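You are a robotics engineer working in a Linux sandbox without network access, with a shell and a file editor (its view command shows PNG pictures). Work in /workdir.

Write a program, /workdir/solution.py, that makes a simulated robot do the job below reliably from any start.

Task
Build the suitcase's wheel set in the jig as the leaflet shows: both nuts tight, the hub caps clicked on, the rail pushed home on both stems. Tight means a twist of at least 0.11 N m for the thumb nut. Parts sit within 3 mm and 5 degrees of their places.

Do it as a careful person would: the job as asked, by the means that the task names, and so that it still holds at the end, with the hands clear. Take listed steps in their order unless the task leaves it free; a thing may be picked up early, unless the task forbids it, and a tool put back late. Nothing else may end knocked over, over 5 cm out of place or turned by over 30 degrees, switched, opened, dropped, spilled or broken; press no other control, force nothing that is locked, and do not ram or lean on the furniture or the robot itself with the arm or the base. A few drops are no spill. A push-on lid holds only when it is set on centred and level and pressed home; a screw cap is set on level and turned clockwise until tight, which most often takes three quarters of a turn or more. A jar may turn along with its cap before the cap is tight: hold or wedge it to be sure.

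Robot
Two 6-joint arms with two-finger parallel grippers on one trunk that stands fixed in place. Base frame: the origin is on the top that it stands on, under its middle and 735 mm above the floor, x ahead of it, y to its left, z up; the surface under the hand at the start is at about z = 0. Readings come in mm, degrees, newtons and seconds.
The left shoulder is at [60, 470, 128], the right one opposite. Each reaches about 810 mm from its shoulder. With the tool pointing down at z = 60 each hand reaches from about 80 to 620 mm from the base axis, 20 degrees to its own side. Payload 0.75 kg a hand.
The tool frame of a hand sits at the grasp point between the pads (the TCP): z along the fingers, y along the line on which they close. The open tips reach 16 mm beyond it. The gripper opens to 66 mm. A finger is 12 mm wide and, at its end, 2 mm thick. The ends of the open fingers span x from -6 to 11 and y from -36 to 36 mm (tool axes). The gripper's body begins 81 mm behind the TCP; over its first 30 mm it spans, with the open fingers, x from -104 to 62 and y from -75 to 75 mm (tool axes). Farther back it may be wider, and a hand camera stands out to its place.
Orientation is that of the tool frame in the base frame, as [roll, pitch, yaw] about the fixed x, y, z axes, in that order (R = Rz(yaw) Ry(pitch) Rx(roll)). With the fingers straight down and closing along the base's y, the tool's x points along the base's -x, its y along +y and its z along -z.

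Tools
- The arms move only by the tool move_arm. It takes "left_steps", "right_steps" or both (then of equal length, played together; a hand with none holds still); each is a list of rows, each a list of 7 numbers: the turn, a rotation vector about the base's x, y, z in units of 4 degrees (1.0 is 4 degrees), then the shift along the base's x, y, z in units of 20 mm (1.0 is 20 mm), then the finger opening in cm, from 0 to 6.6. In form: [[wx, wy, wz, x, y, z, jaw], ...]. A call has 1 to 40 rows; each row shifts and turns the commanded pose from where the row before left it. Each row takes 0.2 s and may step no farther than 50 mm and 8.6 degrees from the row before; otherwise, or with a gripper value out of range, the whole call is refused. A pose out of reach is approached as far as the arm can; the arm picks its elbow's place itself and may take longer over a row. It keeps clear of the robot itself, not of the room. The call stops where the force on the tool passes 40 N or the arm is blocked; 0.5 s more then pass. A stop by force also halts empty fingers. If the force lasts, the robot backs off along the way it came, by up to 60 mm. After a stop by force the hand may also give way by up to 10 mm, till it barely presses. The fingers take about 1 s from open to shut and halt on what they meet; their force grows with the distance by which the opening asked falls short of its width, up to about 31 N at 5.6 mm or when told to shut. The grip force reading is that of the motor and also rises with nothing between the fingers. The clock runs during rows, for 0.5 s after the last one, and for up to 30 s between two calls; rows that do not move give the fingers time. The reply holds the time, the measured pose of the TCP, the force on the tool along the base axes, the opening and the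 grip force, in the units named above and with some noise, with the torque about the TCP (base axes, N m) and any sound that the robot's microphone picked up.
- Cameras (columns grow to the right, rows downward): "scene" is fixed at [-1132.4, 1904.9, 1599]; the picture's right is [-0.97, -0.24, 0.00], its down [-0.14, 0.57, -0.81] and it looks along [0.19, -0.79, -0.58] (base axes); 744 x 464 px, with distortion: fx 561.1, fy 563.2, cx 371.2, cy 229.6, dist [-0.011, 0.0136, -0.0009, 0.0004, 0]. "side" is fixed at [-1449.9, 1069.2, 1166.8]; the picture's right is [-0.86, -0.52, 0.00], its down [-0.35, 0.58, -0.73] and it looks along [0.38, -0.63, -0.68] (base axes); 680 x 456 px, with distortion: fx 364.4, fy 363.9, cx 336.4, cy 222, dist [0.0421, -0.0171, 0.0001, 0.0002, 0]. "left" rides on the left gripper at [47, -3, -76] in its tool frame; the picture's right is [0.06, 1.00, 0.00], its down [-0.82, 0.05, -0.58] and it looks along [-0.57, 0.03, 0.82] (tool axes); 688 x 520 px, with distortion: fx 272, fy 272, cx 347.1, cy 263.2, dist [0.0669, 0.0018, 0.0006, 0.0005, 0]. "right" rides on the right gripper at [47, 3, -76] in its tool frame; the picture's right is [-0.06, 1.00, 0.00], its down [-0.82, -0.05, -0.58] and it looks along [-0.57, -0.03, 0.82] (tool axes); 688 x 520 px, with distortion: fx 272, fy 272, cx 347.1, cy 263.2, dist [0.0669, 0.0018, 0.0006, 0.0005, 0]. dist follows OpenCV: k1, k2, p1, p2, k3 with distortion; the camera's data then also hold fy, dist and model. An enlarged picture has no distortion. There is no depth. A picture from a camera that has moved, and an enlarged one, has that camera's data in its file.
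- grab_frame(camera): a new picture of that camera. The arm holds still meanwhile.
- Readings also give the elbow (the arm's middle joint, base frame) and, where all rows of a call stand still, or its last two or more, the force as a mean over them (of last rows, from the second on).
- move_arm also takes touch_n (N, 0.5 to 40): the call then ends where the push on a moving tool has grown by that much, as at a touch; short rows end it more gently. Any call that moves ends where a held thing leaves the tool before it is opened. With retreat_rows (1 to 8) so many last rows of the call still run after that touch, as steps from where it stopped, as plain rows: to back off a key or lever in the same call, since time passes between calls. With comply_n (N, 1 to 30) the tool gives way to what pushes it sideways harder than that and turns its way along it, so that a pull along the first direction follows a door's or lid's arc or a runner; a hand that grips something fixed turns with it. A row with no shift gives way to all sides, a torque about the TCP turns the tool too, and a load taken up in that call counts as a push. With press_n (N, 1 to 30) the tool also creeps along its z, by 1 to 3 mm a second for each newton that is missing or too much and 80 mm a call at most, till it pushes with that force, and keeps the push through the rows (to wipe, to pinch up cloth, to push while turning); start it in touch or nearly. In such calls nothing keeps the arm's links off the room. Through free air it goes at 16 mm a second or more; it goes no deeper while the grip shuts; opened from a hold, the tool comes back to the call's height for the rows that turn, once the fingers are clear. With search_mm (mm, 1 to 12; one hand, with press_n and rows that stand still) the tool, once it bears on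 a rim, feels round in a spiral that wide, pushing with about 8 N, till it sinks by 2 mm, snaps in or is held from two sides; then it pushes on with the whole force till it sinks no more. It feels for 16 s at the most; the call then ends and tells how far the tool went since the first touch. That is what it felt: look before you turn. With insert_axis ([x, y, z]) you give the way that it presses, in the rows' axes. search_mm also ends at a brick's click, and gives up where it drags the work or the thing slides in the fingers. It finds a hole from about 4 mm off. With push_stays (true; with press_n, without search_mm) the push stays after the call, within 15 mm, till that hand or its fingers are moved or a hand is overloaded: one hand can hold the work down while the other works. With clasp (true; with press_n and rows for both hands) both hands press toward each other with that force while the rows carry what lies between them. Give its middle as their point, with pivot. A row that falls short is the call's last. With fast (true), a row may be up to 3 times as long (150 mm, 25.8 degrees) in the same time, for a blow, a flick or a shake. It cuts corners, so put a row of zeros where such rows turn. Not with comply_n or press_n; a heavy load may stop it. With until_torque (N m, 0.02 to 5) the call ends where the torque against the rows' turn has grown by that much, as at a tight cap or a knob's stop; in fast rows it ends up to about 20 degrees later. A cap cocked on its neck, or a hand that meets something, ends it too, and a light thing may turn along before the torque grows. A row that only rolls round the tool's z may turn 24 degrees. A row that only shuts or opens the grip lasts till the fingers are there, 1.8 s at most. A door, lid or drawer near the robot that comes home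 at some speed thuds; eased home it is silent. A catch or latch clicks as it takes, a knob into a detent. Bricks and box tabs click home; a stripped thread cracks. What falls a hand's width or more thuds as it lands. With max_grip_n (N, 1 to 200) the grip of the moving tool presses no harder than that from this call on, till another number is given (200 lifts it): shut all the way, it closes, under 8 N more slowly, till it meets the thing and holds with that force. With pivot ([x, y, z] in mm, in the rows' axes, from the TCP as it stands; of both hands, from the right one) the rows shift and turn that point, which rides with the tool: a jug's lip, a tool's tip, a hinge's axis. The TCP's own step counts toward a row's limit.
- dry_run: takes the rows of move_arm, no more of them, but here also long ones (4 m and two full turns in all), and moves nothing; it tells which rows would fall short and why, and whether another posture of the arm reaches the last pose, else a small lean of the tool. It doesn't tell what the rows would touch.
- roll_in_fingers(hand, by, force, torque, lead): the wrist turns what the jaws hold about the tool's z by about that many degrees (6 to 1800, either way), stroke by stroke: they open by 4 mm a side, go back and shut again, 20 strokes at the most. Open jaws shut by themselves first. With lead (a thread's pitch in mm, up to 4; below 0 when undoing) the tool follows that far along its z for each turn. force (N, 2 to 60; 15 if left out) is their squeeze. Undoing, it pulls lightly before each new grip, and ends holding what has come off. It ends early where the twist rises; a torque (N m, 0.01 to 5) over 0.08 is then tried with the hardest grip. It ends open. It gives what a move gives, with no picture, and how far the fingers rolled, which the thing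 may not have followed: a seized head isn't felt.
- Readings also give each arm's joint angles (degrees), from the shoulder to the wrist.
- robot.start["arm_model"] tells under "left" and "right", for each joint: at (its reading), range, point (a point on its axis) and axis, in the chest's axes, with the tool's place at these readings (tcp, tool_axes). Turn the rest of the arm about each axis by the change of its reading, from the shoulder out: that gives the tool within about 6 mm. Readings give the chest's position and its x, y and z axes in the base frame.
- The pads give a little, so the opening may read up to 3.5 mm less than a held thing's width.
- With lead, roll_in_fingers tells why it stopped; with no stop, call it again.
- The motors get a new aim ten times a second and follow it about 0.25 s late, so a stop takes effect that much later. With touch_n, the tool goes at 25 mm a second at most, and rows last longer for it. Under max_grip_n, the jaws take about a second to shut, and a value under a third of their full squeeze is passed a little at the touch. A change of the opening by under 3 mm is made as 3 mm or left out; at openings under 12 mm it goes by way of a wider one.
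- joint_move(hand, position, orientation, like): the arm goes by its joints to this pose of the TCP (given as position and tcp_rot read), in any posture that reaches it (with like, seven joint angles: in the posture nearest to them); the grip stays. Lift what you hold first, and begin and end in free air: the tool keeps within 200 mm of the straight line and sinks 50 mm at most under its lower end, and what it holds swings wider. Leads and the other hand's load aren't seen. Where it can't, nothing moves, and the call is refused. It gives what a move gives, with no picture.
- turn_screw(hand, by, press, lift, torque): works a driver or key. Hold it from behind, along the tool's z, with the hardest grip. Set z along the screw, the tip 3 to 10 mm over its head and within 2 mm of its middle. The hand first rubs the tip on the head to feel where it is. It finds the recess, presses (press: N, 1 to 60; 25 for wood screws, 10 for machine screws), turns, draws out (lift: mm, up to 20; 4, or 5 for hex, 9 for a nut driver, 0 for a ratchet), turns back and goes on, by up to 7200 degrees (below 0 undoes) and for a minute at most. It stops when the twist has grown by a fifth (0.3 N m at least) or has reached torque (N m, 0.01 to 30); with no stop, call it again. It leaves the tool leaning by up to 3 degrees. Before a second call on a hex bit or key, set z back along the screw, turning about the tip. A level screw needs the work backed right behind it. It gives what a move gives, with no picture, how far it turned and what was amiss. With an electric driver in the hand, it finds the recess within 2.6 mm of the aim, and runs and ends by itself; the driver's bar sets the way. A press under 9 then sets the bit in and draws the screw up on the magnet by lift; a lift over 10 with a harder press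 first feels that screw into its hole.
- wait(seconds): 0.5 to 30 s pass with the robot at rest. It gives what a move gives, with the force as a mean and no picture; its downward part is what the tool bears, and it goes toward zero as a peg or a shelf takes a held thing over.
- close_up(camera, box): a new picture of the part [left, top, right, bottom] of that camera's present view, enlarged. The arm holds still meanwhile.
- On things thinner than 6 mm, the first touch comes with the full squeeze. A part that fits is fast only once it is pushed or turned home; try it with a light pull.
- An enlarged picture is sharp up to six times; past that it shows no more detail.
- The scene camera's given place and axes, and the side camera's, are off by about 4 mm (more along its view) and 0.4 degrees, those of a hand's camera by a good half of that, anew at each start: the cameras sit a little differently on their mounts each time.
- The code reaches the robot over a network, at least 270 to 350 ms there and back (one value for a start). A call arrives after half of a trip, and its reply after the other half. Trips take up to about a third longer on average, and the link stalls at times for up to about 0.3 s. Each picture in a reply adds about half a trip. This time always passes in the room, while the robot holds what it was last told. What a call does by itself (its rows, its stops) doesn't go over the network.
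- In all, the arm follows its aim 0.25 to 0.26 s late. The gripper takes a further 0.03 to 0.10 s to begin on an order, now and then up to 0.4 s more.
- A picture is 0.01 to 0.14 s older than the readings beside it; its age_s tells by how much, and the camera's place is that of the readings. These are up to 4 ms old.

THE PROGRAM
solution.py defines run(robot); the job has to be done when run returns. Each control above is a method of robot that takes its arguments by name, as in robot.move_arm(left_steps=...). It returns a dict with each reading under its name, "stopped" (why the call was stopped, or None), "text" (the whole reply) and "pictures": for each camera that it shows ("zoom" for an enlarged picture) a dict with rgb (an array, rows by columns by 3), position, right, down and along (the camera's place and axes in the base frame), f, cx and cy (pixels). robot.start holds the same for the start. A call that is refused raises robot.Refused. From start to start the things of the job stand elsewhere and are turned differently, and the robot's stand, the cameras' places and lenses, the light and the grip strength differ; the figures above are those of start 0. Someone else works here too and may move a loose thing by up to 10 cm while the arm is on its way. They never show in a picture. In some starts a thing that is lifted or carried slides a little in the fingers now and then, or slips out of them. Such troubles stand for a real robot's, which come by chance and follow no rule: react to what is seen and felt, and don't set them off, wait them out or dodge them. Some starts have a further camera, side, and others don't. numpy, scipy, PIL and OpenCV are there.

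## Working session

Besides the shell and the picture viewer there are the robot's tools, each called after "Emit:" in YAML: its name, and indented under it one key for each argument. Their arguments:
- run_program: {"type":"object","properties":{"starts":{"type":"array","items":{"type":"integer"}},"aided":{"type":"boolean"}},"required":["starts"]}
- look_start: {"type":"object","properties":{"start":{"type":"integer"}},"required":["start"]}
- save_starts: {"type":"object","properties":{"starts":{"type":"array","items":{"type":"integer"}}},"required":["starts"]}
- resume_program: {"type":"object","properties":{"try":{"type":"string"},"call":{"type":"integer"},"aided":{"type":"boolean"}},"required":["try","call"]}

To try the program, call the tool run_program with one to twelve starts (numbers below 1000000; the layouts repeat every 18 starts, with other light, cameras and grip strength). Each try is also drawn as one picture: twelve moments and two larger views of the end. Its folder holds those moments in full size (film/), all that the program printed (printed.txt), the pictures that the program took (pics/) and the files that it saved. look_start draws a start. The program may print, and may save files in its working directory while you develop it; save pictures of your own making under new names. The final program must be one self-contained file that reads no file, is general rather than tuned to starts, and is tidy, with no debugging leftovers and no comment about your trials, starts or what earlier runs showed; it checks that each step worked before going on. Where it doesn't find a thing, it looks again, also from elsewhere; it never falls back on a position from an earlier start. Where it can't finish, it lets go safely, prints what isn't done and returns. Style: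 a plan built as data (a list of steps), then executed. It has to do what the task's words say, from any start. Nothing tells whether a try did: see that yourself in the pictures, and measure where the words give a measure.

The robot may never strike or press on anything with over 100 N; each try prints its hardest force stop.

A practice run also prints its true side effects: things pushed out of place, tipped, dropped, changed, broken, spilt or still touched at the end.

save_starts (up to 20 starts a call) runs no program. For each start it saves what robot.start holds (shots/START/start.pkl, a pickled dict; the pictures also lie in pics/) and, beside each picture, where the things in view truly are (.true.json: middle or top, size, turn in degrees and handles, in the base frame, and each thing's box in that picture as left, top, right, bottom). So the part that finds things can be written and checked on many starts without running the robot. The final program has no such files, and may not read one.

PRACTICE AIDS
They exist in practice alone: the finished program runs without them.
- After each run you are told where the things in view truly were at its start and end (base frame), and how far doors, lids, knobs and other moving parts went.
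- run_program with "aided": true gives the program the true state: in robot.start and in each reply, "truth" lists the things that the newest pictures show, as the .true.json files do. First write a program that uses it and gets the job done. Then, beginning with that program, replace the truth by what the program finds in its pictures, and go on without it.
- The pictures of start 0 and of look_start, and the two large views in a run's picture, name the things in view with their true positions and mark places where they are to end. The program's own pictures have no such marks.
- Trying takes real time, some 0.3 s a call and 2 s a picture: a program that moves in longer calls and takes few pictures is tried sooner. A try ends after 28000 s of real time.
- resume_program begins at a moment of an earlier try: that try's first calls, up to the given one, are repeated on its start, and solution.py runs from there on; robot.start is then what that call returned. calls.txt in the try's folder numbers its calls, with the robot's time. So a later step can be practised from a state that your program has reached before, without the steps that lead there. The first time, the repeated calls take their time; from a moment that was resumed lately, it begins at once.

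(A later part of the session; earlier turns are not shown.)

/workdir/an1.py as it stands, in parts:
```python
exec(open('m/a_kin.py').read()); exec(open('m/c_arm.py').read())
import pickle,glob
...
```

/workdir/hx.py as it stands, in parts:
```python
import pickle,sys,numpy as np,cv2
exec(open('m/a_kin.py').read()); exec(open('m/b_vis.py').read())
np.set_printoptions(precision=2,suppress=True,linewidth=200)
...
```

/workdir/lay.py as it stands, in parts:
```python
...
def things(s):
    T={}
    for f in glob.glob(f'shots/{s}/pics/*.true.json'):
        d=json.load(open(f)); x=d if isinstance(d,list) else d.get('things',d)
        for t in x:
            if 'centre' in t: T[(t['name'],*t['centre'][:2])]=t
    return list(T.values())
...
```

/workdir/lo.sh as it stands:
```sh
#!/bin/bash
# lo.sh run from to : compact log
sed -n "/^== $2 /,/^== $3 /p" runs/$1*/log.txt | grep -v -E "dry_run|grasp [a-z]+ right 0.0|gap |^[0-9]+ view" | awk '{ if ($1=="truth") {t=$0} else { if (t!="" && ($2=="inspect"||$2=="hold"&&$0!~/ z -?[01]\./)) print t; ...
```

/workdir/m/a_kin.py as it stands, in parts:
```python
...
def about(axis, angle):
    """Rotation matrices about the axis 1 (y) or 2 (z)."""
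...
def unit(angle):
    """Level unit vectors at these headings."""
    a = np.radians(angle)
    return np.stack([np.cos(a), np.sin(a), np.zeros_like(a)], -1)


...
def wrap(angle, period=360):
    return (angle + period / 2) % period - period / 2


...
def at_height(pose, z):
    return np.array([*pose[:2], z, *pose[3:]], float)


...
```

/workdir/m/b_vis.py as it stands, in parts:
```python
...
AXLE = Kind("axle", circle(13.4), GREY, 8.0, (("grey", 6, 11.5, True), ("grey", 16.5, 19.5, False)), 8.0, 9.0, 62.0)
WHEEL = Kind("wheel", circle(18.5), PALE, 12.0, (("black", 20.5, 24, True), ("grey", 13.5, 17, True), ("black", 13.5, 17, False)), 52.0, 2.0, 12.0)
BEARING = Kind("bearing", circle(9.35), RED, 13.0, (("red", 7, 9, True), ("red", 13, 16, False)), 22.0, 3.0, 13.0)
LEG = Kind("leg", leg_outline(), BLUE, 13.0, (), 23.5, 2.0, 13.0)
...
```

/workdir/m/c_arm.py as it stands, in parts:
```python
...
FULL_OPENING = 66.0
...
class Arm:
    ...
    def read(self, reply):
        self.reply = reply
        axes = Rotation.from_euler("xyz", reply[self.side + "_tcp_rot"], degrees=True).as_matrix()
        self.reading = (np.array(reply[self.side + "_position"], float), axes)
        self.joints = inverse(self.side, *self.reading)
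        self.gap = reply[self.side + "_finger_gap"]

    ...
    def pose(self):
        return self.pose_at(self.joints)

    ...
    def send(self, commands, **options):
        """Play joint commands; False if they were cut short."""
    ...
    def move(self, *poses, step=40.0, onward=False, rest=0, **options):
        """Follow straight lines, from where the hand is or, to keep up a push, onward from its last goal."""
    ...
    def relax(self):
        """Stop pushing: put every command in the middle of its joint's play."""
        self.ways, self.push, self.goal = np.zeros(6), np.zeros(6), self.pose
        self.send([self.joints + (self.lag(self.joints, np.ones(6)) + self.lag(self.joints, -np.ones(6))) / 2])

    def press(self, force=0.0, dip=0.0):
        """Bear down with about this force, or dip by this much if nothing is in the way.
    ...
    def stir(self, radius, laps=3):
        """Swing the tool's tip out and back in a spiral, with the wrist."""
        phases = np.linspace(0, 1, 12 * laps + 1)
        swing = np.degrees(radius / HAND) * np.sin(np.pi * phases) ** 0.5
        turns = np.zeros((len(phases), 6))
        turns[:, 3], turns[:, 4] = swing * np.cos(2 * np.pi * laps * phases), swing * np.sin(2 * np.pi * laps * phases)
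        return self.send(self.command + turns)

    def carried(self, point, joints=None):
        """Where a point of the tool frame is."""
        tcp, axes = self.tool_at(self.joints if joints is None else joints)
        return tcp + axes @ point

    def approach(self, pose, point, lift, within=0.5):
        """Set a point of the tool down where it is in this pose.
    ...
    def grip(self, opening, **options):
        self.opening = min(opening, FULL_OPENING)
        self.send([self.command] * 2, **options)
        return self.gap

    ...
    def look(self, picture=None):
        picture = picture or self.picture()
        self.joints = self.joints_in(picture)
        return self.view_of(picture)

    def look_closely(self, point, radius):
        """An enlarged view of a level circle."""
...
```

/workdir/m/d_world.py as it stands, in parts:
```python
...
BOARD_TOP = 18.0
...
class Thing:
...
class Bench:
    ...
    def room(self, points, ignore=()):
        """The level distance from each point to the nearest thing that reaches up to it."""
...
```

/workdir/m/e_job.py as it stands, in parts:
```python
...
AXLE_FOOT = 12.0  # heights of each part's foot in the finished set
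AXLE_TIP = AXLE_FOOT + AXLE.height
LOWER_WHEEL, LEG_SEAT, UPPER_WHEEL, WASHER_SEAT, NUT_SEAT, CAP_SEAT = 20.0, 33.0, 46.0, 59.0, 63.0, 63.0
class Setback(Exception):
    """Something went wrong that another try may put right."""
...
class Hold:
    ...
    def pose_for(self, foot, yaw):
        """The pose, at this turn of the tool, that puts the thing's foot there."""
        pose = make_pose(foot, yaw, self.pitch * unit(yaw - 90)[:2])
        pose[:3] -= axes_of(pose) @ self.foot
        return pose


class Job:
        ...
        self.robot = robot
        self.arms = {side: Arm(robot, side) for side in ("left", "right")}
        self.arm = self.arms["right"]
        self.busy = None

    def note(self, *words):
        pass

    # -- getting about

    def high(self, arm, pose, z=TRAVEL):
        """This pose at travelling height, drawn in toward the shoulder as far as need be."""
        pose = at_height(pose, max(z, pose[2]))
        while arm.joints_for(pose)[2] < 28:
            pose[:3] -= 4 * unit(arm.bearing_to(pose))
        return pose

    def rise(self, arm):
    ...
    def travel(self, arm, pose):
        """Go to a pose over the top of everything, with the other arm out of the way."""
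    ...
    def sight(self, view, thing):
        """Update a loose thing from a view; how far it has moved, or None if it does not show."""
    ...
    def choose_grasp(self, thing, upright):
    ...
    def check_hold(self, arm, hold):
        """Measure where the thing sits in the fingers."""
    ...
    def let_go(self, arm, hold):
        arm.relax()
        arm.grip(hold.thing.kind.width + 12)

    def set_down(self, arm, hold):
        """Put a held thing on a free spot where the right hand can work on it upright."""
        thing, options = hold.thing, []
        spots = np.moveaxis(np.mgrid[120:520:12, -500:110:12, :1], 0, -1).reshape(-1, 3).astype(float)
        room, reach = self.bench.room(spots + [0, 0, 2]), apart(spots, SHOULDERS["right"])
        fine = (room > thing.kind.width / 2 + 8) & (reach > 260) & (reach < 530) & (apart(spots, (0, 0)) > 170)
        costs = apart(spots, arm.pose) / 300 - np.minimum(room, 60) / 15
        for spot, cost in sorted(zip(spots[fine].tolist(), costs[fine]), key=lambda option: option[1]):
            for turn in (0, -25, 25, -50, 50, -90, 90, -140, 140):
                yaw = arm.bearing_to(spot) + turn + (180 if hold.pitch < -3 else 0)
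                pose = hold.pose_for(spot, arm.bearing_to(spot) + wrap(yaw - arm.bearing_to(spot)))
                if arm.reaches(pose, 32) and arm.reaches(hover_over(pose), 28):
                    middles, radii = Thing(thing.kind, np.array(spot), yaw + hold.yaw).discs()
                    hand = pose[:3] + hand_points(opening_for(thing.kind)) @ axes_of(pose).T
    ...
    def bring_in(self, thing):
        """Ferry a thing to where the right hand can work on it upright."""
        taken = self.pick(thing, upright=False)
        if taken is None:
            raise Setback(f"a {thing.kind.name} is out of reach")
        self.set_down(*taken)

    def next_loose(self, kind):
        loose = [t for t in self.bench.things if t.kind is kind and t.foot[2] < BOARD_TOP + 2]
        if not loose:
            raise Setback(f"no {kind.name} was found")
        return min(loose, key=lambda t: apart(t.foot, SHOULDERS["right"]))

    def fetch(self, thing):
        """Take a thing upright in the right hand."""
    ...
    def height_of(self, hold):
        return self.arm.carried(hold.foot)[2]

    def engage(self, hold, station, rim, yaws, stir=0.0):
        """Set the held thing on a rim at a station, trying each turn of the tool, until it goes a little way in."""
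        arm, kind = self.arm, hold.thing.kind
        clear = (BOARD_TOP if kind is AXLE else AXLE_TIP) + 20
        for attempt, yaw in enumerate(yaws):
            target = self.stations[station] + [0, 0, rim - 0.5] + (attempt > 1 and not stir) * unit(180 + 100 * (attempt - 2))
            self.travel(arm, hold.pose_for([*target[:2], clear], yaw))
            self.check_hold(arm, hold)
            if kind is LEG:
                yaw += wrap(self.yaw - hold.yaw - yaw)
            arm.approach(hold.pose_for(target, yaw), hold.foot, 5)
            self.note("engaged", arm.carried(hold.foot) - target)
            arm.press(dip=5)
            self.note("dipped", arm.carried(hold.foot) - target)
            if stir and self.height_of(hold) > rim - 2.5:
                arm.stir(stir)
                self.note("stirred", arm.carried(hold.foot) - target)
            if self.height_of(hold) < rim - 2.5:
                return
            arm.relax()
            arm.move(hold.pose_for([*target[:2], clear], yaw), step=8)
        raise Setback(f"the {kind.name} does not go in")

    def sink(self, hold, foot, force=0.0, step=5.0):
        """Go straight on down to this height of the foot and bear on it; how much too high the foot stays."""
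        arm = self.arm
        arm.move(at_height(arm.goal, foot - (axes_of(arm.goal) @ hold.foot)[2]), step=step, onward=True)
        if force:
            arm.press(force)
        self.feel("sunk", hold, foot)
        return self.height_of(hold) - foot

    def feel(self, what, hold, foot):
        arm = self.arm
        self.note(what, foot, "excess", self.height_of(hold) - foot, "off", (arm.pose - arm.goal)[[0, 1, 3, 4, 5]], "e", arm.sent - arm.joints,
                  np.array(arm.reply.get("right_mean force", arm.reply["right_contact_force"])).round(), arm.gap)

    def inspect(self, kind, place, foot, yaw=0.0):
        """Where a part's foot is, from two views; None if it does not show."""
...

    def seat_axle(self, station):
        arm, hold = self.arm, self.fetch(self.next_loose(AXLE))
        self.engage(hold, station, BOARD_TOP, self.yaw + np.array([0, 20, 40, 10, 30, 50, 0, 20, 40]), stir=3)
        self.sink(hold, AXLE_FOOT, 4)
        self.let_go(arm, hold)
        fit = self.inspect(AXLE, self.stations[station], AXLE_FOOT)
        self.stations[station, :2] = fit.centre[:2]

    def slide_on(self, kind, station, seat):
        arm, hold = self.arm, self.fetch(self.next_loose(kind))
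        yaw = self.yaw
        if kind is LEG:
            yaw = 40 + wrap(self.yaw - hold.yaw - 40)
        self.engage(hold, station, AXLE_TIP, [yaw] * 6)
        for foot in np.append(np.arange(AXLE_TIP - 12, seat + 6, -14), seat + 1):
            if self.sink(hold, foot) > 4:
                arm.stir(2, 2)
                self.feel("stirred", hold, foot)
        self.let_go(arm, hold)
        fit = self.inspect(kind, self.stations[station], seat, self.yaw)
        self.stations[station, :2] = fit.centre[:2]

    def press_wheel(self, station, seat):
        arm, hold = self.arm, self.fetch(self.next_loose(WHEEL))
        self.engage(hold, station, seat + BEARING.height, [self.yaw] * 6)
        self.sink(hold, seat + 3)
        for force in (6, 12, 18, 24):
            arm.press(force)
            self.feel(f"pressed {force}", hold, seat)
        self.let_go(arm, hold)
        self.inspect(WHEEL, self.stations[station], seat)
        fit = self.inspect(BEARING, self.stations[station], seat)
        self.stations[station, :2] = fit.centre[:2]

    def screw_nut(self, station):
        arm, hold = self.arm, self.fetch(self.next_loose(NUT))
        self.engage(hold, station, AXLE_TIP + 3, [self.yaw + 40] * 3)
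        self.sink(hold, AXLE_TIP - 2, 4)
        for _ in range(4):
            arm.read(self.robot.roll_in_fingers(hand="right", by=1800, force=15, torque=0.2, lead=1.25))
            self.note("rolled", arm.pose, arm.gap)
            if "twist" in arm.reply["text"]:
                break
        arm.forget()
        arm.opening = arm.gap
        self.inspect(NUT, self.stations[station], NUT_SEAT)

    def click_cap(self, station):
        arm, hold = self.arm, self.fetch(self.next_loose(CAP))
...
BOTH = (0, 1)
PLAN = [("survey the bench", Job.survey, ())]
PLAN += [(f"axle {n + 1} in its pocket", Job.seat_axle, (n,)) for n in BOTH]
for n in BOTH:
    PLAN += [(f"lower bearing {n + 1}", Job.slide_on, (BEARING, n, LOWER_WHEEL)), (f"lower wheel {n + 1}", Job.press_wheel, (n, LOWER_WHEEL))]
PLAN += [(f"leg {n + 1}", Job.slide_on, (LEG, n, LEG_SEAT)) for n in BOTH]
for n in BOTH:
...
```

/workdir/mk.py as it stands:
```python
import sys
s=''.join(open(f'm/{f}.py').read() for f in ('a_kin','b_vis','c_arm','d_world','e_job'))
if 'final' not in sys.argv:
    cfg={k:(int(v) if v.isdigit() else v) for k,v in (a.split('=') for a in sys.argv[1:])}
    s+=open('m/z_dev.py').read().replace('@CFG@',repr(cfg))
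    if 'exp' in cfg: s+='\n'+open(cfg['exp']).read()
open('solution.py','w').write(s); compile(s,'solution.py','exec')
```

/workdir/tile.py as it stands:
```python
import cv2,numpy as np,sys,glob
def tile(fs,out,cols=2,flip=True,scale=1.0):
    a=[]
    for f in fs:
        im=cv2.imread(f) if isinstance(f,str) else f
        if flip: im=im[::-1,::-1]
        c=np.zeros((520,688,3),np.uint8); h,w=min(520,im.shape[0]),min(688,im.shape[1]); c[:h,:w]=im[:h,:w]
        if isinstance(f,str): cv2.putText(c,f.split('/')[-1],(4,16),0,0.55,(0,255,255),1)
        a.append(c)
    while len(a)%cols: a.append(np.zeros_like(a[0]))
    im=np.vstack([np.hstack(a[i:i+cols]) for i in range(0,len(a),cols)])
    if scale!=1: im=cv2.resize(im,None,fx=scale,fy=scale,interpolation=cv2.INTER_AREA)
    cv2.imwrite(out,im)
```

View /workdir/v/a.png

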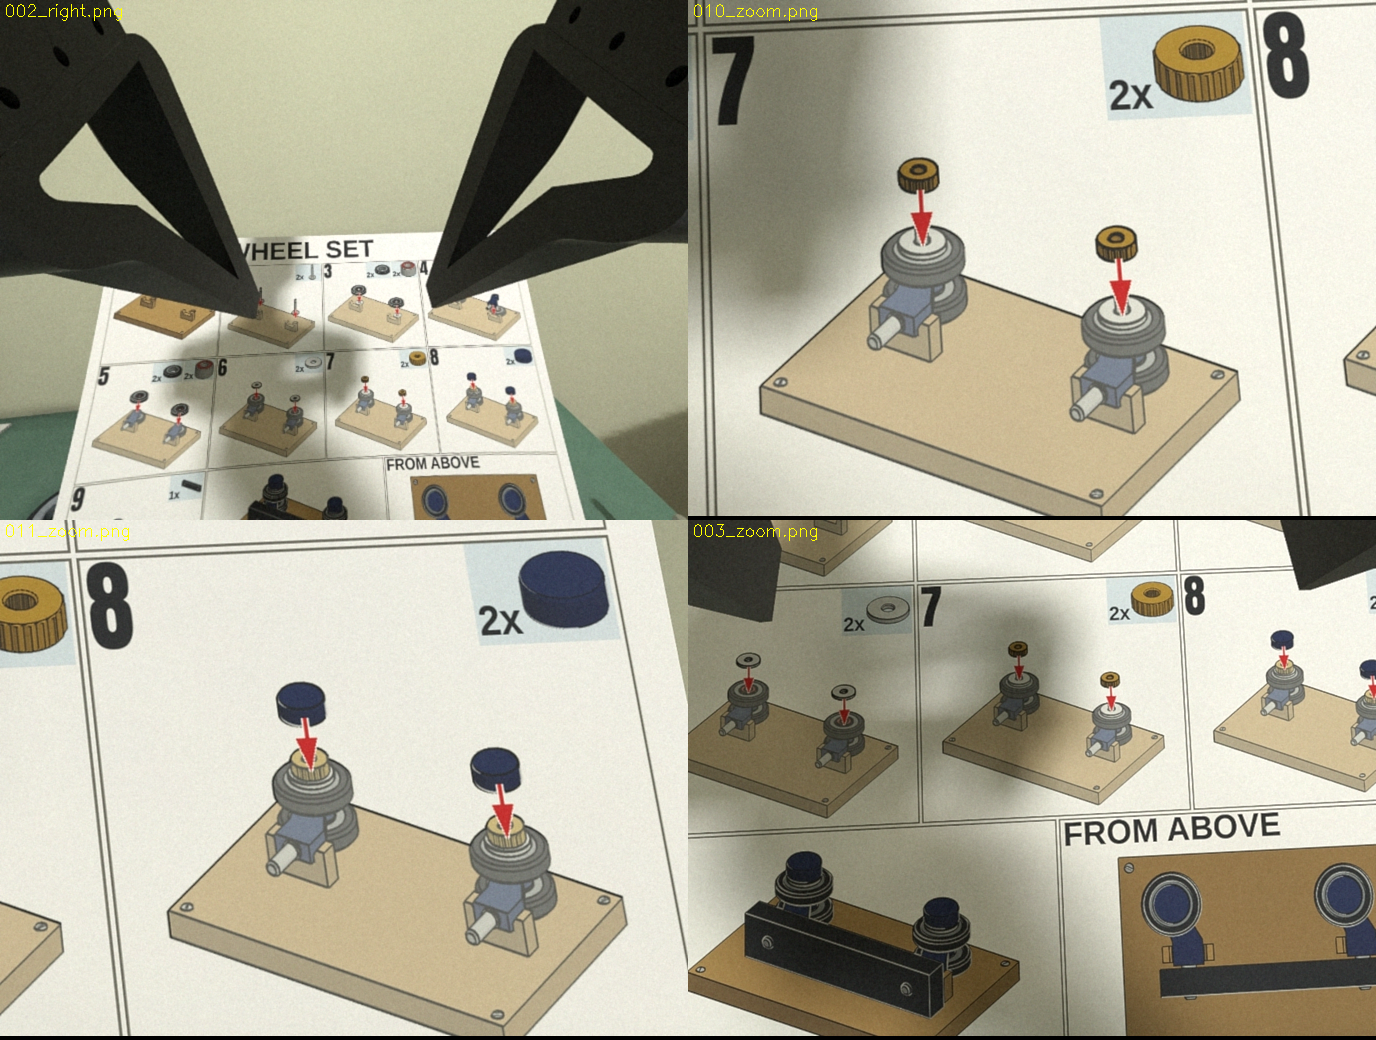

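```bash
cd /workdir && python - <<'EOF'
import re
s=open('m/c_arm.py').read()
s=s.replace('''    def carried(self, point, joints=None):''','''    def twist(self, *angles):
        """Roll the tool to each of these angles from its present command, and keep the last."""
        rolls = np.interp(np.arange(1, 4 * len(angles) + 1) / 4, range(len(angles) + 1), (0, *angles))
        self.goal, self.ways[5] = self.goal - [0, 0, 0, angles[-1], 0, 0], 0
        return self.send([self.command + roll * np.eye(6)[5] for roll in rolls])

    def carried(self, point, joints=None):''')
open('m/c_arm.py','w').write(s)
s=open('m/e_job.py').read()
a=s.index('    def seat_axle'); b=s.index('    def slide_on')
s=s[:a]+'''    def seat_axle(self, station):
        arm, hold = self.arm, self.fetch(self.next_loose(AXLE))
        self.engage(hold, station, BOARD_TOP, self.yaw + np.array([0, 30, 15, 45, 0, 30, 15, 45]), stir=3)
        self.sink(hold, AXLE_FOOT, 4)
        self.let_go(arm, hold)
        fit = self.inspect(AXLE, self.stations[station], AXLE_FOOT)
        self.stations[station, :2] = fit.centre[:2]

'''+s[b:]
s=s.replace('''            if self.height_of(hold) < rim - 2.5:
                return
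''','''            if kind is AXLE:
                for angles in ((11,), (-11, -22), (11,)):
                    if self.height_of(hold) > rim - 4.5:
                        arm.press(dip=8)
                        arm.twist(*angles)
                        self.note("twisted", arm.carried(hold.foot) - target)
            if self.height_of(hold) < rim - (4.5 if kind is AXLE else 2.5):
                return
''')
s=s.replace('''    # -- getting about
''','''    def attempt(self, action, arguments):
        for tries in range(3):
            try:
                return action(self, *arguments)
            except Setback as setback:
                self.note("SETBACK", setback)
                if tries == 2 or "fingers" not in str(setback):
                    raise
                self.busy.grip(FULL_OPENING)

    # -- getting about
''')
open('m/e_job.py','w').write(s)
EOF
python mk.py resume=runs/019_start0/state2.pkl.gz
```

```text
(no output)
```

Emit:
resume_program:
  try: "019_start0"
  call: 112
  aided: true

```text
start 0: the program ran to its end; ended at 362 s after 72 calls; force stops 0; side effects: none; picture: runs/020_start0/film.png
truly, at the start (base frame, mm): wheel axle middle [218.0, -242.0, 31.0], turned -92.0 degrees; wheel bearing middle [515.0, 189.0, 7.0], turned -99.0 degrees; suitcase wheel middle [609.0, 58.0, 6.0], turned 13.0 degrees; wheel bearing middle [273.0, 148.0, 7.0], turned -6.0 degrees; suitcase wheel middle [147.0, -38.0, 6.0], turned -86.0 degrees; castor leg middle [363.0, 32.0, 7.0], turned -95.0 degrees; wheel washer middle [428.0, -366.0, 20.0], turned -103.0 degrees; wheel axle middle [541.0, -476.0, 31.0], turned 143.0 degrees; wheel bearing middle [455.0, -194.0, 7.0], turned 115.0 degrees; suitcase wheel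 middle [227.0, 38.0, 6.0], turned 140.0 degrees; suitcase wheel middle [467.0, -89.0, 6.0], turned -60.0 degrees; castor leg middle [127.0, 65.0, 7.0], turned 6.0 degrees; wheel washer middle [414.0, -426.0, 20.0], turned -103.0 degrees; castor rail middle [110.0, -256.0, 22.0], turned 77.0 degrees; thumb nut middle [302.0, -342.0, 5.0], turned 116.0 degrees; hub cap middle [467.0, -493.0, 6.0], turned 48.0 degrees
truly, at the end (base frame, mm): wheel axle middle [375.0, -244.0, 43.0], turned -150.0 degrees; wheel bearing middle [515.0, 189.0, 7.0], turned -99.0 degrees; suitcase wheel middle [609.0, 58.0, 6.0], turned 13.0 degrees; suitcase wheel middle [147.0, -38.0, 6.0], turned -86.0 degrees; castor leg middle [363.0, 32.0, 7.0], turned -95.0 degrees; wheel axle middle [375.0, -94.0, 43.0], turned 155.0 degrees; wheel bearing middle [376.0, -244.0, 40.0], turned 76.0 degrees; suitcase wheel middle [227.0, 38.0, 6.0], turned 140.0 degrees; suitcase wheel middle [467.0, -89.0, 6.0], turned -60.0 degrees; castor leg middle [127.0, 65.0, 7.0], turned 6.0 degrees; wheel washer middle [414.0, -426.0, 20.0], turned -103.0 degrees; castor rail middle [110.0, -256.0, 22.0], turned 77.0 degrees; thumb nut middle [302.0, -342.0, 5.0], turned 116.0 degrees; thumb nut middle [464.0, -250.0, 5.0], turned 112.0 degrees; hub cap middle [279.0, -466.0, 6.0], turned -3.0 degrees; washer rest middle [421.0, -396.0, 13.0], turned -103.0 degrees
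FAILED 3 lower bearing 1 AttributeError("'NoneType' object has no attribute 'centre'")
```

```bash
cd /workdir && sed -n '/^== 2/,$p' runs/020_start0/log.txt | grep -v dry_run | cut -c1-190
```

```text
== 2 axle 2 in its pocket (call 112, t 0, cpu 1)
112 grasp axle right 0.00 [-1.01 0. 0. ]
115 sight axle [ 532.41 -477.89 0. ] 0.58 0.47 0.88
123 at grasp [-1.43 -0.62 1.49 0.02 -0.16 -0.15]
124 gap 6.50 [-1.43 -0.49 1.22 0.03 -0.04 -0.05]
    truth axle[541,-476,31]z[0.0,62.0]t0
125 hold axle [-1.39 0. 26.22] z 0.14 ([0.15 0.14 0. ] -0.00 0.03 0.54)
    truth axle[376,-94,71]z[40.0,102.0]t1
128 hold axle [-1.54 0.14 26.22] z 38.91 ([ 0.12 -0.06 0. ] -0.00 0.14 0.42)
130 engaged [-0.17 -0.34 0.69]
131 dipped [-0.02 -0.53 -2.39]
133 twisted [-0.23 -0.25 -3.1 ]
135 twisted [-0.46 -0.3 -6.75]
137 sunk 12.00 excess -1.47 off [-0.35 -0.28 -0.01 -0.05 -0.09] e [ 0.16 0.05 -0.22 0.03 0.06 -0.06] [-0. -1. 9.] 6.50
    truth axle[375,-94,43]z[12.0,74.0]t0
142 view axle ([-0.1 0.16 0. ] -0.00 0.07 0.90)
    truth axle[375,-94,43]z[12.0,74.0]t0
144 view axle ([-0.07 0.38 0. ] -0.00 0.11 1.00)
144 inspect axle [-0.04 0.27 -0.21]
== 3 lower bearing 1 (call 145, t 288, cpu 1)
145 grasp bearing right 0.00 [35.42 0. 0. ]
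148 sight bearing [ 447.18 -194.18 0. ] 0.38 0.04 1.00
152 at grasp [-1.24 1.38 0.06 -0.02 0.58 0.03]
153 gap 0.00 [-1.15 0.97 -0.43 -0.03 0.44 0.06]
153 SETBACK the bearing is not in the fingers
154 grasp bearing right 0.00 [35.47 0. 0. ]
156 sight bearing [ 484.17 -155.91 0. ] 53.22 0.03 1.00
156 grasp bearing right 0.00 [36.52 0. 0. ]
159 sight bearing [ 483.9 -156.11 0. ] 0.33 0.04 1.00
163 at grasp [-1.15 -0.45 0.3 0.09 -0.16 -0.1 ]
164 gap 20.90 [-1.06 -0.77 -0. 0.19 -0.38 -0.14]
    truth bearing[491,-155,7]z[0.0,13.0]t0
165 hold bearing [-1.34 0. 18.99] z -0.06 ([0.12 0.41 0. ] -0.00 -0.06 1.00)
    truth bearing[374,-244,98]z[92.0,105.0]t1
168 hold bearing [-1.68 0.26 18.99] z 91.96 ([-0.01 -0.11 0. ] -0.00 -0.06 1.00)
171 engaged [-0.33 -0.2 0.92]
172 dipped [-1.19 -1.43 -4.66]
173 sunk 62.00 excess 0.20 off [-0.12 -0.8 0.03 0.26 0.05] e [ 0.09 -0.04 -0.2 -0.12 -0.1 0.33] [0. 1. 3.] 20.90
174 sunk 48.00 excess 7.69 off [ 2.11 0.79 -0.09 0.88 -0.9 ] e [ 0.07 0.9 0.26 -0.05 -0.2 0.16] [-1. -0. 16.] 20.90
175 stirred 48.00 excess 5.20 off [ 1.33 0.51 -0.01 0.89 -0.81] e [ 0.07 0.77 -0.09 -0.13 0.21 0.29] [-0. 1. 17.] 20.90
176 sunk 34.00 excess 11.80 off [ 2.62 0.93 -0.04 1.05 -1.23] e [ 0.08 1.45 0.26 0.02 -0.49 0.18] [-3. -4. 20.] 20.50
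177 stirred 34.00 excess 8.42 off [ 2.13 0.24 0.03 0.86 -1.03] e [ 0.1 1.11 0.02 0.06 -0.18 0.26] [-3. -0. 20.] 20.10
178 sunk 21.00 excess 11.31 off [ 2.2 0.27 -0.1 1.04 -0.85] e [ 0.25 1.42 0.23 -0.25 -0.71 0.43] [-3. -3. 21.] 20.10
179 stirred 21.00 excess 8.02 off [ 2.12 0.34 -0.13 0.83 -0.75] e [ 0.17 0.98 0.14 -0.11 -0.39 0.26] [-3. -2. 17.] 20.10
    truth bearing[376,-244,40]z[34.0,47.0]t2
184 view bearing ([0.15 0.39 0. ] 0.00 0.52 0.29)
FAILED Traceback (most recent call last):
  File "solution.py", line 1301, in run
    job.attempt(action, arguments) if hasattr(job, 'attempt') else action(job, *arguments)
    ~~~~~~~~~~~^^^^^^^^^^^^^^^^^^^
  File "solution.py", line 855, in attempt
    return action(self, *arguments)
  File "solution.py", line 1174, in slide_on
    self.stations[station, :2] = fit.centre[:2]
                                 ^^^^^^^^^^
AttributeError: 'NoneType' object has no attribute 'centre'
```

```bash
cd /workdir && grep -E "^==|sunk|stirred|pressed|inspect" runs/018_start0/log.txt | cut -c1-170 | head -60; rm -f v/a.png; python -c "
from tile import tile
import glob
fs=sorted(glob.glob('runs/020_start0/pics/*zoom.png'))[-2:]+sorted(glob.glob('runs/020_start0/film/*'))[-2:]
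print(fs)
tile(fs,'v/a.png',2,False,0.8)"
```

```text
== 1 axle 1 in its pocket (call 81, t 0, cpu 0)
100 sunk 12.00 excess 0.47 off [ 0.14 0.6 -0.13 0.19 0.13] e [ 0.03 0.32 0.19 0.1 -0.36 -0.13] [ 0. -0. 18.] 6.80
107 inspect axle [-0.02 0.34 0.79]
== 2 axle 2 in its pocket (call 108, t 213, cpu 1)
124 sunk 12.00 excess 1.64 off [ 0.36 -1.09 0.09 0.45 0.06] e [-0.02 0.94 -0.38 0.01 0.06 0.33] [-1. -2. 17.] 6.50
131 inspect axle [ 0.29 0.02 -1.5 ]
== 3 bearing 1 in its wheel (call 132, t 251, cpu 1)
162 sunk 7 excess -0.81 off [-0.37 0.33 -0.21 0.07 0.16] e [-0.05 0.98 0.01 0.01 -0.1 -0.06] [-2. -7. 16.] 20.50
170 pressed 5 13.00 excess 2.07 off [ 0.22 -0.91 -0.11 -0.21 -0.05] e [-0.09 0.48 -0.43 0.16 0.27 -0.45] [-1. -4. 12.] 12.50
171 pressed 10 13.00 excess 1.99 off [ 0.11 -0.9 0.2 -0.3 -0.01] e [-0.1 1.16 -0.36 0.13 0.17 -0.14] [-1. -8. 14.] 12.50
172 pressed 15 13.00 excess 1.90 off [ 0.02 -0.82 0.09 -0.42 -0.1 ] e [-0.16 1.81 -0.05 0.25 0.02 -0.36] [-1. -8. 19.] 12.50
173 pressed 20 13.00 excess 1.70 off [ 0.02 -0.82 -0.11 -0.43 -0.11] e [-0.16 2.52 0.21 0.26 0.04 -0.57] [-0. -3. 27.] 12.50
174 pressed 25 13.00 excess 1.31 off [-0.19 -0.6 -0.1 -0.41 -0.01] e [-0.15 3.19 0.48 0.15 0.09 -0.5 ] [-1. -5. 29.] 12.50
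175 pressed 30 13.00 excess 1.02 off [-0.39 -0.7 0. -0.5 0.02] e [-0.17 3.86 0.78 0.14 0.01 -0.41] [-2. -8. 34.] 12.20
182 inspect bearing [ 5.29 -2.59 1.42]
== 4 lower wheel 1 (call 183, t 326, cpu 2)
200 sunk 66.00 excess -1.07 off [ 0.34 -0.17 0.02 -0.1 0.07] e [-0.09 -0.36 0.04 0.09 -0.21 -0.24] [-1. 0. 4.] 50.20
201 sunk 54.00 excess -1.30 off [ 0.18 -0.42 -0.04 -0.12 0.15] e [-0.06 -0.4 0.03 0.06 -0.25 -0.27] [1. 0. 2.] 50.20
202 sunk 42.00 excess 0.54 off [ 0.41 -0.49 -0. -0.05 0.02] e [-0.04 -0.18 0.11 0.08 -0.41 -0.21] [-1. -0. 5.] 50.20
203 sunk 30.00 excess -2.00 off [ 0.27 -0.89 -0.08 -0.19 0.09] e [-0.04 -0.36 -0.04 0.16 -0.12 -0.34] [ 1. -0. 3.] 50.20
204 sunk 20.00 excess 2.03 off [ 0.27 -0.67 -0.32 -0.14 -0.13] e [-0.12 0.06 0.12 0.27 -0.56 -0.71] [-2. -2. 16.] 50.20
211 inspect bearing [ 0. -0.32 4.78]
== 5 bearing 2 in its wheel (call 212, t 369, cpu 2)
255 sunk 7 excess 0.68 off [ 0.55 0.79 0.06 0.09 -0.26] e [-0.21 1.21 0.21 0.06 -0.25 -0.16] [-1. -1. 21.] 20.10
263 pressed 5 13.00 excess 4.94 off [ 1.32 0.11 -0.03 0.4 -0.23] e [-0.18 1.1 -0.13 0.01 0.22 -0.21] [-2. -5. 13.] 13.30
264 pressed 10 13.00 excess -1.10 off [ 1.23 -0.37 0.06 0.03 -0.1 ] e [-0.17 1.4 -0.24 -0. 0.52 -0.11] [-1. -0. 15.] 13.30
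265 pressed 15 13.00 excess -1.60 off [ 1.24 -0.27 -0.04 0.02 -0.1 ] e [-0.17 2.23 0.04 0. 0.57 -0.22] [-1. -5. 19.] 13.30
266 pressed 20 13.00 excess -1.56 off [ 1.51 -0.47 -0.02 -0.16 -0.03] e [-0.13 2.99 0.57 -0.01 0.25 -0.16] [-3. -8. 26.] 13.30
267 pressed 25 13.00 excess -1.56 off [ 1.51 -0.47 -0.02 -0.16 -0.03] e [-0.13 3.89 0.86 -0.01 0.25 -0.16] [-2. -6. 34.] 13.30
268 pressed 30 13.00 excess -1.41 off [0. 0. 0. 0. 0.] e [0. 0. 0. 0. 0. 0.] [ 3. 10. 6.] 13.30
275 inspect bearing [ 0.46 1.06 -2.49]
== 6 lower wheel 2 (call 276, t 462, cpu 3)
295 sunk 66.00 excess -2.94 off [ 1.18 -0.16 -0.07 -0.3 0.04] e [ 0.04 -0.62 0.21 -0.01 -0.25 -0.04] [2. 3. 3.] 50.90
296 sunk 54.00 excess -0.98 off [ 0.88 -0.57 -0.03 -0.32 -0.07] e [ 0.01 -0.38 0.18 0.09 -0.41 -0.05] [1. 1. 3.] 50.90
297 sunk 42.00 excess -1.79 off [ 0.68 -0.75 -0.2 -0.33 0.01] e [ 0.02 -0.44 0.11 0.03 -0.34 -0.17] [0. 1. 3.] 50.90
298 sunk 30.00 excess -3.00 off [-0.09 -0.46 -0.17 -0.45 0.09] e [-0.07 -0.58 0.12 0.03 -0.34 -0.22] [-2. -1. 2.] 50.90
299 sunk 20.00 excess 1.65 off [-0.62 -0.36 -0.2 -0.26 -0.03] e [-0.12 -0.03 0.15 0. -0.67 -0.27] [-0. -0. 11.] 50.90
306 inspect bearing [ 0.64 0.12 -1. ]
== 7 leg 1 (call 307, t 508, cpu 3)
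328 sunk 66.00 excess -0.22 off [ 0.88 0.7 -0.05 -0.02 0.19] e [ 0.03 -0.48 0.39 0.01 -0.49 0.08] [2. 0. 3.] 22.40
329 sunk 54.00 excess -0.48 off [ 0.42 -0.17 -0.13 -0.04 0.06] e [ 0.05 -0.31 0.09 0.1 -0.27 -0.01] [1. 1. 3.] 22.40
330 sunk 42.00 excess 0.56 off [ 0.66 -0.04 -0.09 0.05 -0.04] e [ 0.06 -0.19 0.13 0.08 -0.31 0.07] [0. 1. 4.] 22.40
331 sunk 33.00 excess 7.29 off [ 0.52 0.2 -0.11 0.19 -0.32] e [-0.01 0.74 0.4 0.14 -1.1 -0.05] [-6. -2. 18.] 22.40
332 stirred 33.00 excess 6.04 off [ 0.86 0.66 -0.12 0.34 -0.6 ] e [-0.06 0.7 0.17 0.2 -0.52 -0.14] [-5. -4. 17.] 22.40
339 inspect leg [-0.47 0.07 -0.02]
== 8 leg 2 (call 340, t 562, cpu 3)
['runs/020_start0/pics/201_zoom.png', 'runs/020_start0/pics/219_zoom.png', 'runs/020_start0/film/10_310s.png', 'runs/020_start0/film/11_362s.png']
```

View /workdir/v/a.png

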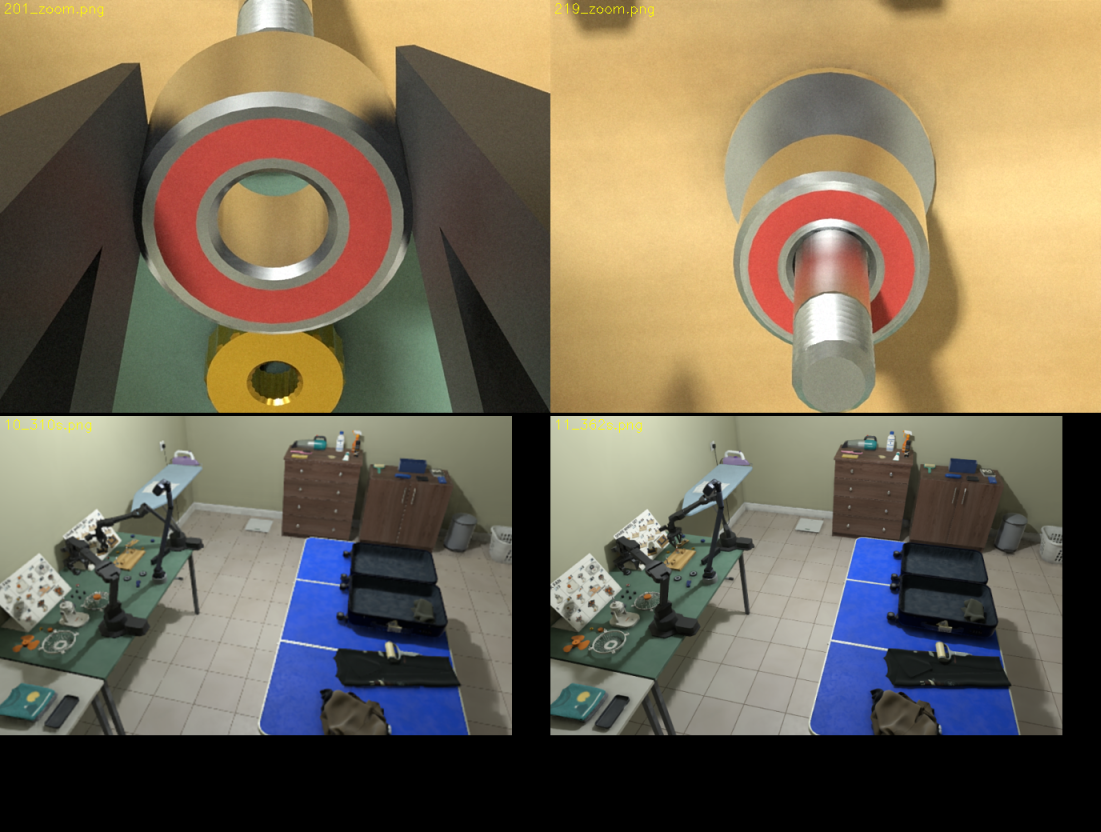

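```bash
cd /workdir && python - <<'EOF'
s=open('m/e_job.py').read()

# engage takes a place
a=s.index('    def engage'); b=s.index('    def sink')
s=s[:a]+'''    def engage(self, hold, place, rim, yaws, stir=0.0):
        """Set the held thing on a rim, trying each turn of the tool, until it goes a little way in."""
        arm, kind = self.arm, hold.thing.kind
        for attempt, yaw in enumerate(yaws):
            target = np.array([*place[:2], rim - 0.5]) + (attempt > 1 and not stir) * unit(180 + 100 * (attempt - 2))
            self.travel(arm, hold.pose_for([*target[:2], rim + 20], yaw))
            self.check_hold(arm, hold)
            if kind is LEG:
                yaw += wrap(self.yaw - hold.yaw - yaw)
            arm.approach(hold.pose_for(target, yaw), hold.foot, 5)
            self.note("engaged", arm.carried(hold.foot) - target)
            arm.press(dip=5)
            self.note("dipped", arm.carried(hold.foot) - target)
            if stir and self.height_of(hold) > rim - 2.5:
                arm.stir(stir)
                self.note("stirred", arm.carried(hold.foot) - target)
            if kind is AXLE:
                for angles in ((11,), (-11, -22), (11,)):
                    if self.height_of(hold) > rim - 4.5:
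                        arm.press(dip=8)
                        arm.twist(*angles)
                        self.note("twisted", arm.carried(hold.foot) - target)
            if self.height_of(hold) < rim - (4.5 if kind is AXLE else 2.5):
                return
            arm.relax()
            arm.move(hold.pose_for([*target[:2], rim + 20], yaw), step=8)
        raise Setback(f"the {kind.name} does not go in")

'''+s[b:]
s=s.replace('self.engage(hold, station,','self.engage(hold, self.stations[station],')
a=s.index('    def slide_on'); b=s.index('    def screw_nut')
s=s[:a]+'''    def slide_on(self, kind, station, seat):
        arm, hold = self.arm, self.fetch_wheel() if kind is WHEEL else self.fetch(self.next_loose(kind))
        yaw = self.yaw
        if kind is LEG:
            yaw = 40 + wrap(self.yaw - hold.yaw - 40)
        self.engage(hold, self.stations[station], AXLE_TIP, [yaw] * 6)
        for foot in np.append(np.arange(AXLE_TIP - 12, seat + 6, -14), seat + 1):
            if self.sink(hold, foot) > 4:
                arm.stir(2, 2)
                self.feel("stirred", hold, foot)
        self.let_go(arm, hold)
        fit = self.inspect(BEARING if kind is WHEEL else kind, self.stations[station], seat, self.yaw)
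        self.stations[station, :2] = fit.centre[:2]

    def grasp_over(self, bearing):
        """The turn of the tool at which a wheel can be pressed over a bearing where it stands, or None."""
        wheel = Thing(WHEEL, bearing.foot)
        self.bench.things.remove(bearing)
        roomy = self.bench.room(bearing.foot + [0, 0, 2]) > WHEEL.width / 2 + 4 and bearing.foot[2] < 2
        grasp = self.choose_grasp(wheel, True)[1] if roomy else None
        self.bench.things.append(bearing)
        return grasp and grasp[0]

    def fetch_wheel(self):
        """Take a wheel and press it down over a bearing."""
        arm, bearing = self.arm, self.next_loose(BEARING)
        if self.grasp_over(bearing) is None:
            self.bring_in(bearing)
        hold = self.fetch(self.next_loose(WHEEL))
        for _ in range(3):
            yaw = self.grasp_over(bearing)
            if yaw is None:
                raise Setback("there is no room round the bearing")
            self.travel(arm, hold.pose_for(bearing.foot + 40 * unit(yaw) + [0, 0, 50], yaw))
            moved = self.sight(arm.look(), bearing)
            if moved is None:
                raise Setback("a bearing is not where it was")
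            if moved < 8:
                break
        self.engage(hold, bearing.foot, BEARING.height, [yaw] * 4, stir=1.5)
        self.sink(hold, 3)
        for force in (6, 12, 18, 24):
            arm.press(force)
            self.feel(f"pressed {force}", hold, 0)
        arm.relax()
        self.bench.things.remove(bearing)
        arm.move(at_height(arm.pose, arm.pose[2] + 12), step=6)
        self.check_hold(arm, hold)
        top = arm.carried(hold.foot) + [0, 0, BEARING.face]
        view = arm.look_closely(top, 28)
        fit = view.fit(BEARING.outline, BEARING.colour, top, 0.0, 4.0)
        self.note("bearing in wheel", fit and ((fit.centre - top) @ about(2, arm.pose[3]), fit.growth, fit.share))
        return hold

'''+s[b:]
s=s.replace('''for n in BOTH:
    PLAN += [(f"lower bearing {n + 1}", Job.slide_on, (BEARING, n, LOWER_WHEEL)), (f"lower wheel {n + 1}", Job.press_wheel, (n, LOWER_WHEEL))]
''','''PLAN += [(f"lower wheel {n + 1}", Job.slide_on, (WHEEL, n, LOWER_WHEEL)) for n in BOTH]
''').replace('''for n in BOTH:
    PLAN += [(f"upper bearing {n + 1}", Job.slide_on, (BEARING, n, UPPER_WHEEL)), (f"upper wheel {n + 1}", Job.press_wheel, (n, UPPER_WHEEL))]
''','''PLAN += [(f"upper wheel {n + 1}", Job.slide_on, (WHEEL, n, UPPER_WHEEL)) for n in BOTH]
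''')
s=s.replace('''        fine = (room > thing.kind.width / 2 + 8)''','''        fine = (room > (WHEEL if thing.kind is BEARING else thing.kind).width / 2 + 8)''')
open('m/e_job.py','w').write(s)
s=open('m/b_vis.py').read()
s=s.replace('52.0, 2.0, 12.0)','52.0, 3.0, 12.0)')
open('m/b_vis.py','w').write(s)
EOF
python mk.py resume=runs/020_start0/state3.pkl.gz
```

```text
(no output)
```

Emit:
resume_program:
  try: "020_start0"
  call: 145
  aided: true

```text
start 0: the program ran to its end; ended at 288 s after 0 calls; force stops 0; side effects: none; picture: runs/021_start0/film.png
truly, at the start (base frame, mm): wheel axle middle [218.0, -242.0, 31.0], turned -92.0 degrees; wheel bearing middle [515.0, 189.0, 7.0], turned -99.0 degrees; suitcase wheel middle [609.0, 58.0, 6.0], turned 13.0 degrees; wheel bearing middle [273.0, 148.0, 7.0], turned -6.0 degrees; suitcase wheel middle [147.0, -38.0, 6.0], turned -86.0 degrees; castor leg middle [363.0, 32.0, 7.0], turned -95.0 degrees; wheel washer middle [428.0, -366.0, 20.0], turned -103.0 degrees; wheel axle middle [541.0, -476.0, 31.0], turned 143.0 degrees; wheel bearing middle [455.0, -194.0, 7.0], turned 115.0 degrees; suitcase wheel middle [227.0, 38.0, 6.0], turned 140.0 degrees; suitcase wheel middle [467.0, -89.0, 6.0], turned -60.0 degrees; castor leg middle [127.0, 65.0, 7.0], turned 6.0 degrees; wheel washer middle [414.0, -426.0, 20.0], turned -103.0 degrees; castor rail middle [110.0, -256.0, 22.0], turned 77.0 degrees; thumb nut middle [302.0, -342.0, 5.0], turned 116.0 degrees; hub cap middle [467.0, -493.0, 6.0], turned 48.0 degrees
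truly, at the end (base frame, mm): wheel axle middle [375.0, -244.0, 43.0], turned -149.0 degrees; wheel bearing middle [515.0, 189.0, 7.0], turned -99.0 degrees; suitcase wheel middle [609.0, 58.0, 6.0], turned 13.0 degrees; wheel bearing middle [273.0, 148.0, 7.0], turned -6.0 degrees; suitcase wheel middle [147.0, -38.0, 6.0], turned -86.0 degrees; castor leg middle [363.0, 32.0, 7.0], turned -95.0 degrees; wheel axle middle [375.0, -94.0, 43.0], turned 155.0 degrees; wheel bearing middle [455.0, -194.0, 7.0], turned 115.0 degrees; suitcase wheel middle [227.0, 38.0, 6.0], turned 140.0 degrees; suitcase wheel middle [467.0, -89.0, 6.0], turned -60.0 degrees; castor leg middle [127.0, 65.0, 7.0], turned 6.0 degrees; castor rail middle [110.0, -256.0, 22.0], turned 77.0 degrees; hub cap middle [467.0, -493.0, 6.0], turned 48.0 degrees; thumb nut middle [464.0, -250.0, 5.0], turned 112.0 degrees; hub cap middle [279.0, -466.0, 6.0], turned -3.0 degrees; wheel set leaflet middle [619.0, -203.0, 133.0], turned -90.0 degrees
FAILED 3 lower wheel 1 RuntimeError('input and output rank must be > 0')
```

```bash
cd /workdir; ./lo.sh 021 3 99 175
```

```text
== 3 lower wheel 1 (call 145, t 0, cpu 0)
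FAILED ^^
  File "solution.py", line 729, in room
    wood, other = (ndimage.map_coordinates(layer, cells, order=0, mode="nearest") for layer in (self.wood, self.other))
    ^^^^^^^^^^^
  File "solution.py", line 729, in <genexpr>
    wood, other = (ndimage.map_coordinates(layer, cells, order=0, mode="nearest") for layer in (self.wood, self.other))
                   ~~~~~~~~~~~~~~~~~~~~~~~^^^^^^^^^^^^^^^^^^^^^^^^^^^^^^^^^^^^^^^
    raise RuntimeError('input and output rank must be > 0')
RuntimeError: input and output rank must be > 0
```

```bash
cd /workdir && sed -i 's/roomy = self.bench.room(bearing.foot + \[0, 0, 2\]) > /roomy = self.bench.room([bearing.foot])[0] > /' m/e_job.py && python mk.py resume=runs/020_start0/state3.pkl.gz
```

```text
(no output)
```

Emit:
resume_program:
  try: "020_start0"
  call: 145
  aided: true

```text
start 0: the program ran to its end; ended at 308 s after 13 calls; force stops 0; side effects: none; picture: runs/022_start0/film.png
truly, at the start (base frame, mm): wheel axle middle [218.0, -242.0, 31.0], turned -92.0 degrees; wheel bearing middle [515.0, 189.0, 7.0], turned -99.0 degrees; suitcase wheel middle [609.0, 58.0, 6.0], turned 13.0 degrees; wheel bearing middle [273.0, 148.0, 7.0], turned -6.0 degrees; suitcase wheel middle [147.0, -38.0, 6.0], turned -86.0 degrees; castor leg middle [363.0, 32.0, 7.0], turned -95.0 degrees; wheel washer middle [428.0, -366.0, 20.0], turned -103.0 degrees; wheel axle middle [541.0, -476.0, 31.0], turned 143.0 degrees; wheel bearing middle [455.0, -194.0, 7.0], turned 115.0 degrees; suitcase wheel middle [227.0, 38.0, 6.0], turned 140.0 degrees; suitcase wheel middle [467.0, -89.0, 6.0], turned -60.0 degrees; castor leg middle [127.0, 65.0, 7.0], turned 6.0 degrees; wheel washer middle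 [414.0, -426.0, 20.0], turned -103.0 degrees; castor rail middle [110.0, -256.0, 22.0], turned 77.0 degrees; thumb nut middle [302.0, -342.0, 5.0], turned 116.0 degrees; hub cap middle [467.0, -493.0, 6.0], turned 48.0 degrees
truly, at the end (base frame, mm): wheel axle middle [375.0, -244.0, 43.0], turned -149.0 degrees; wheel bearing middle [515.0, 189.0, 7.0], turned -99.0 degrees; suitcase wheel middle [609.0, 58.0, 6.0], turned 13.0 degrees; wheel bearing middle [273.0, 148.0, 7.0], turned -6.0 degrees; suitcase wheel middle [95.0, -93.0, 6.0], turned -86.0 degrees; castor leg middle [363.0, 32.0, 7.0], turned -95.0 degrees; wheel axle middle [375.0, -94.0, 43.0], turned 155.0 degrees; suitcase wheel middle [227.0, 38.0, 6.0], turned 140.0 degrees; suitcase wheel middle [467.0, -89.0, 6.0], turned -60.0 degrees; castor leg middle [127.0, 65.0, 7.0], turned 6.0 degrees; castor rail middle [110.0, -256.0, 22.0], turned 77.0 degrees; thumb nut middle [464.0, -250.0, 5.0], turned 112.0 degrees; hub cap middle [279.0, -466.0, 6.0], turned -3.0 degrees; fan stand middle [330.0, 495.0, 91.0], turned -90.0 degrees; domed guard middle [290.0, 300.0, 24.0], turned -94.0 degrees; rotor nut middle [417.0, 380.0, 9.0], turned -90.0 degrees
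FAILED 3 lower wheel 1 Setback('a wheel is not where it was')
```

```bash
cd /workdir; ./lo.sh 022 3 99 175
```

```text
== 3 lower wheel 1 (call 145, t 0, cpu 0)
149 sight wheel [140.25 -35.91] 0.55 0.22 1.00
153 at grasp [ 0.44 -0.32 1.48 0.14 0.56 -0.34]
154 SETBACK the wheel is not in the fingers
158 SETBACK a wheel is not where it was
FAILED empt(action, arguments) if hasattr(job, 'attempt') else action(job, *arguments)
    ~~~~~~~~~~~^^^^^^^^^^^^^^^^^^^
  File "solution.py", line 855, in attempt
    return action(self, *arguments)
  File "solution.py", line 1162, in slide_on
    arm, hold = self.arm, self.fetch_wheel() if kind is WHEEL else self.fetch(self.next_loose(kind))
                          ~~~~~~~~~~~~~~~~^^
  File "solution.py", line 1189, in fetch_wheel
    hold = self.fetch(self.next_loose(WHEEL))
  File "solution.py", line 1077, in fetch
    taken = self.pick(thing)
  File "solution.py", line 983, in pick
    raise Setback(f"a {thing.kind.name} is not where it was")
<run_path>.Setback: a wheel is not where it was
```

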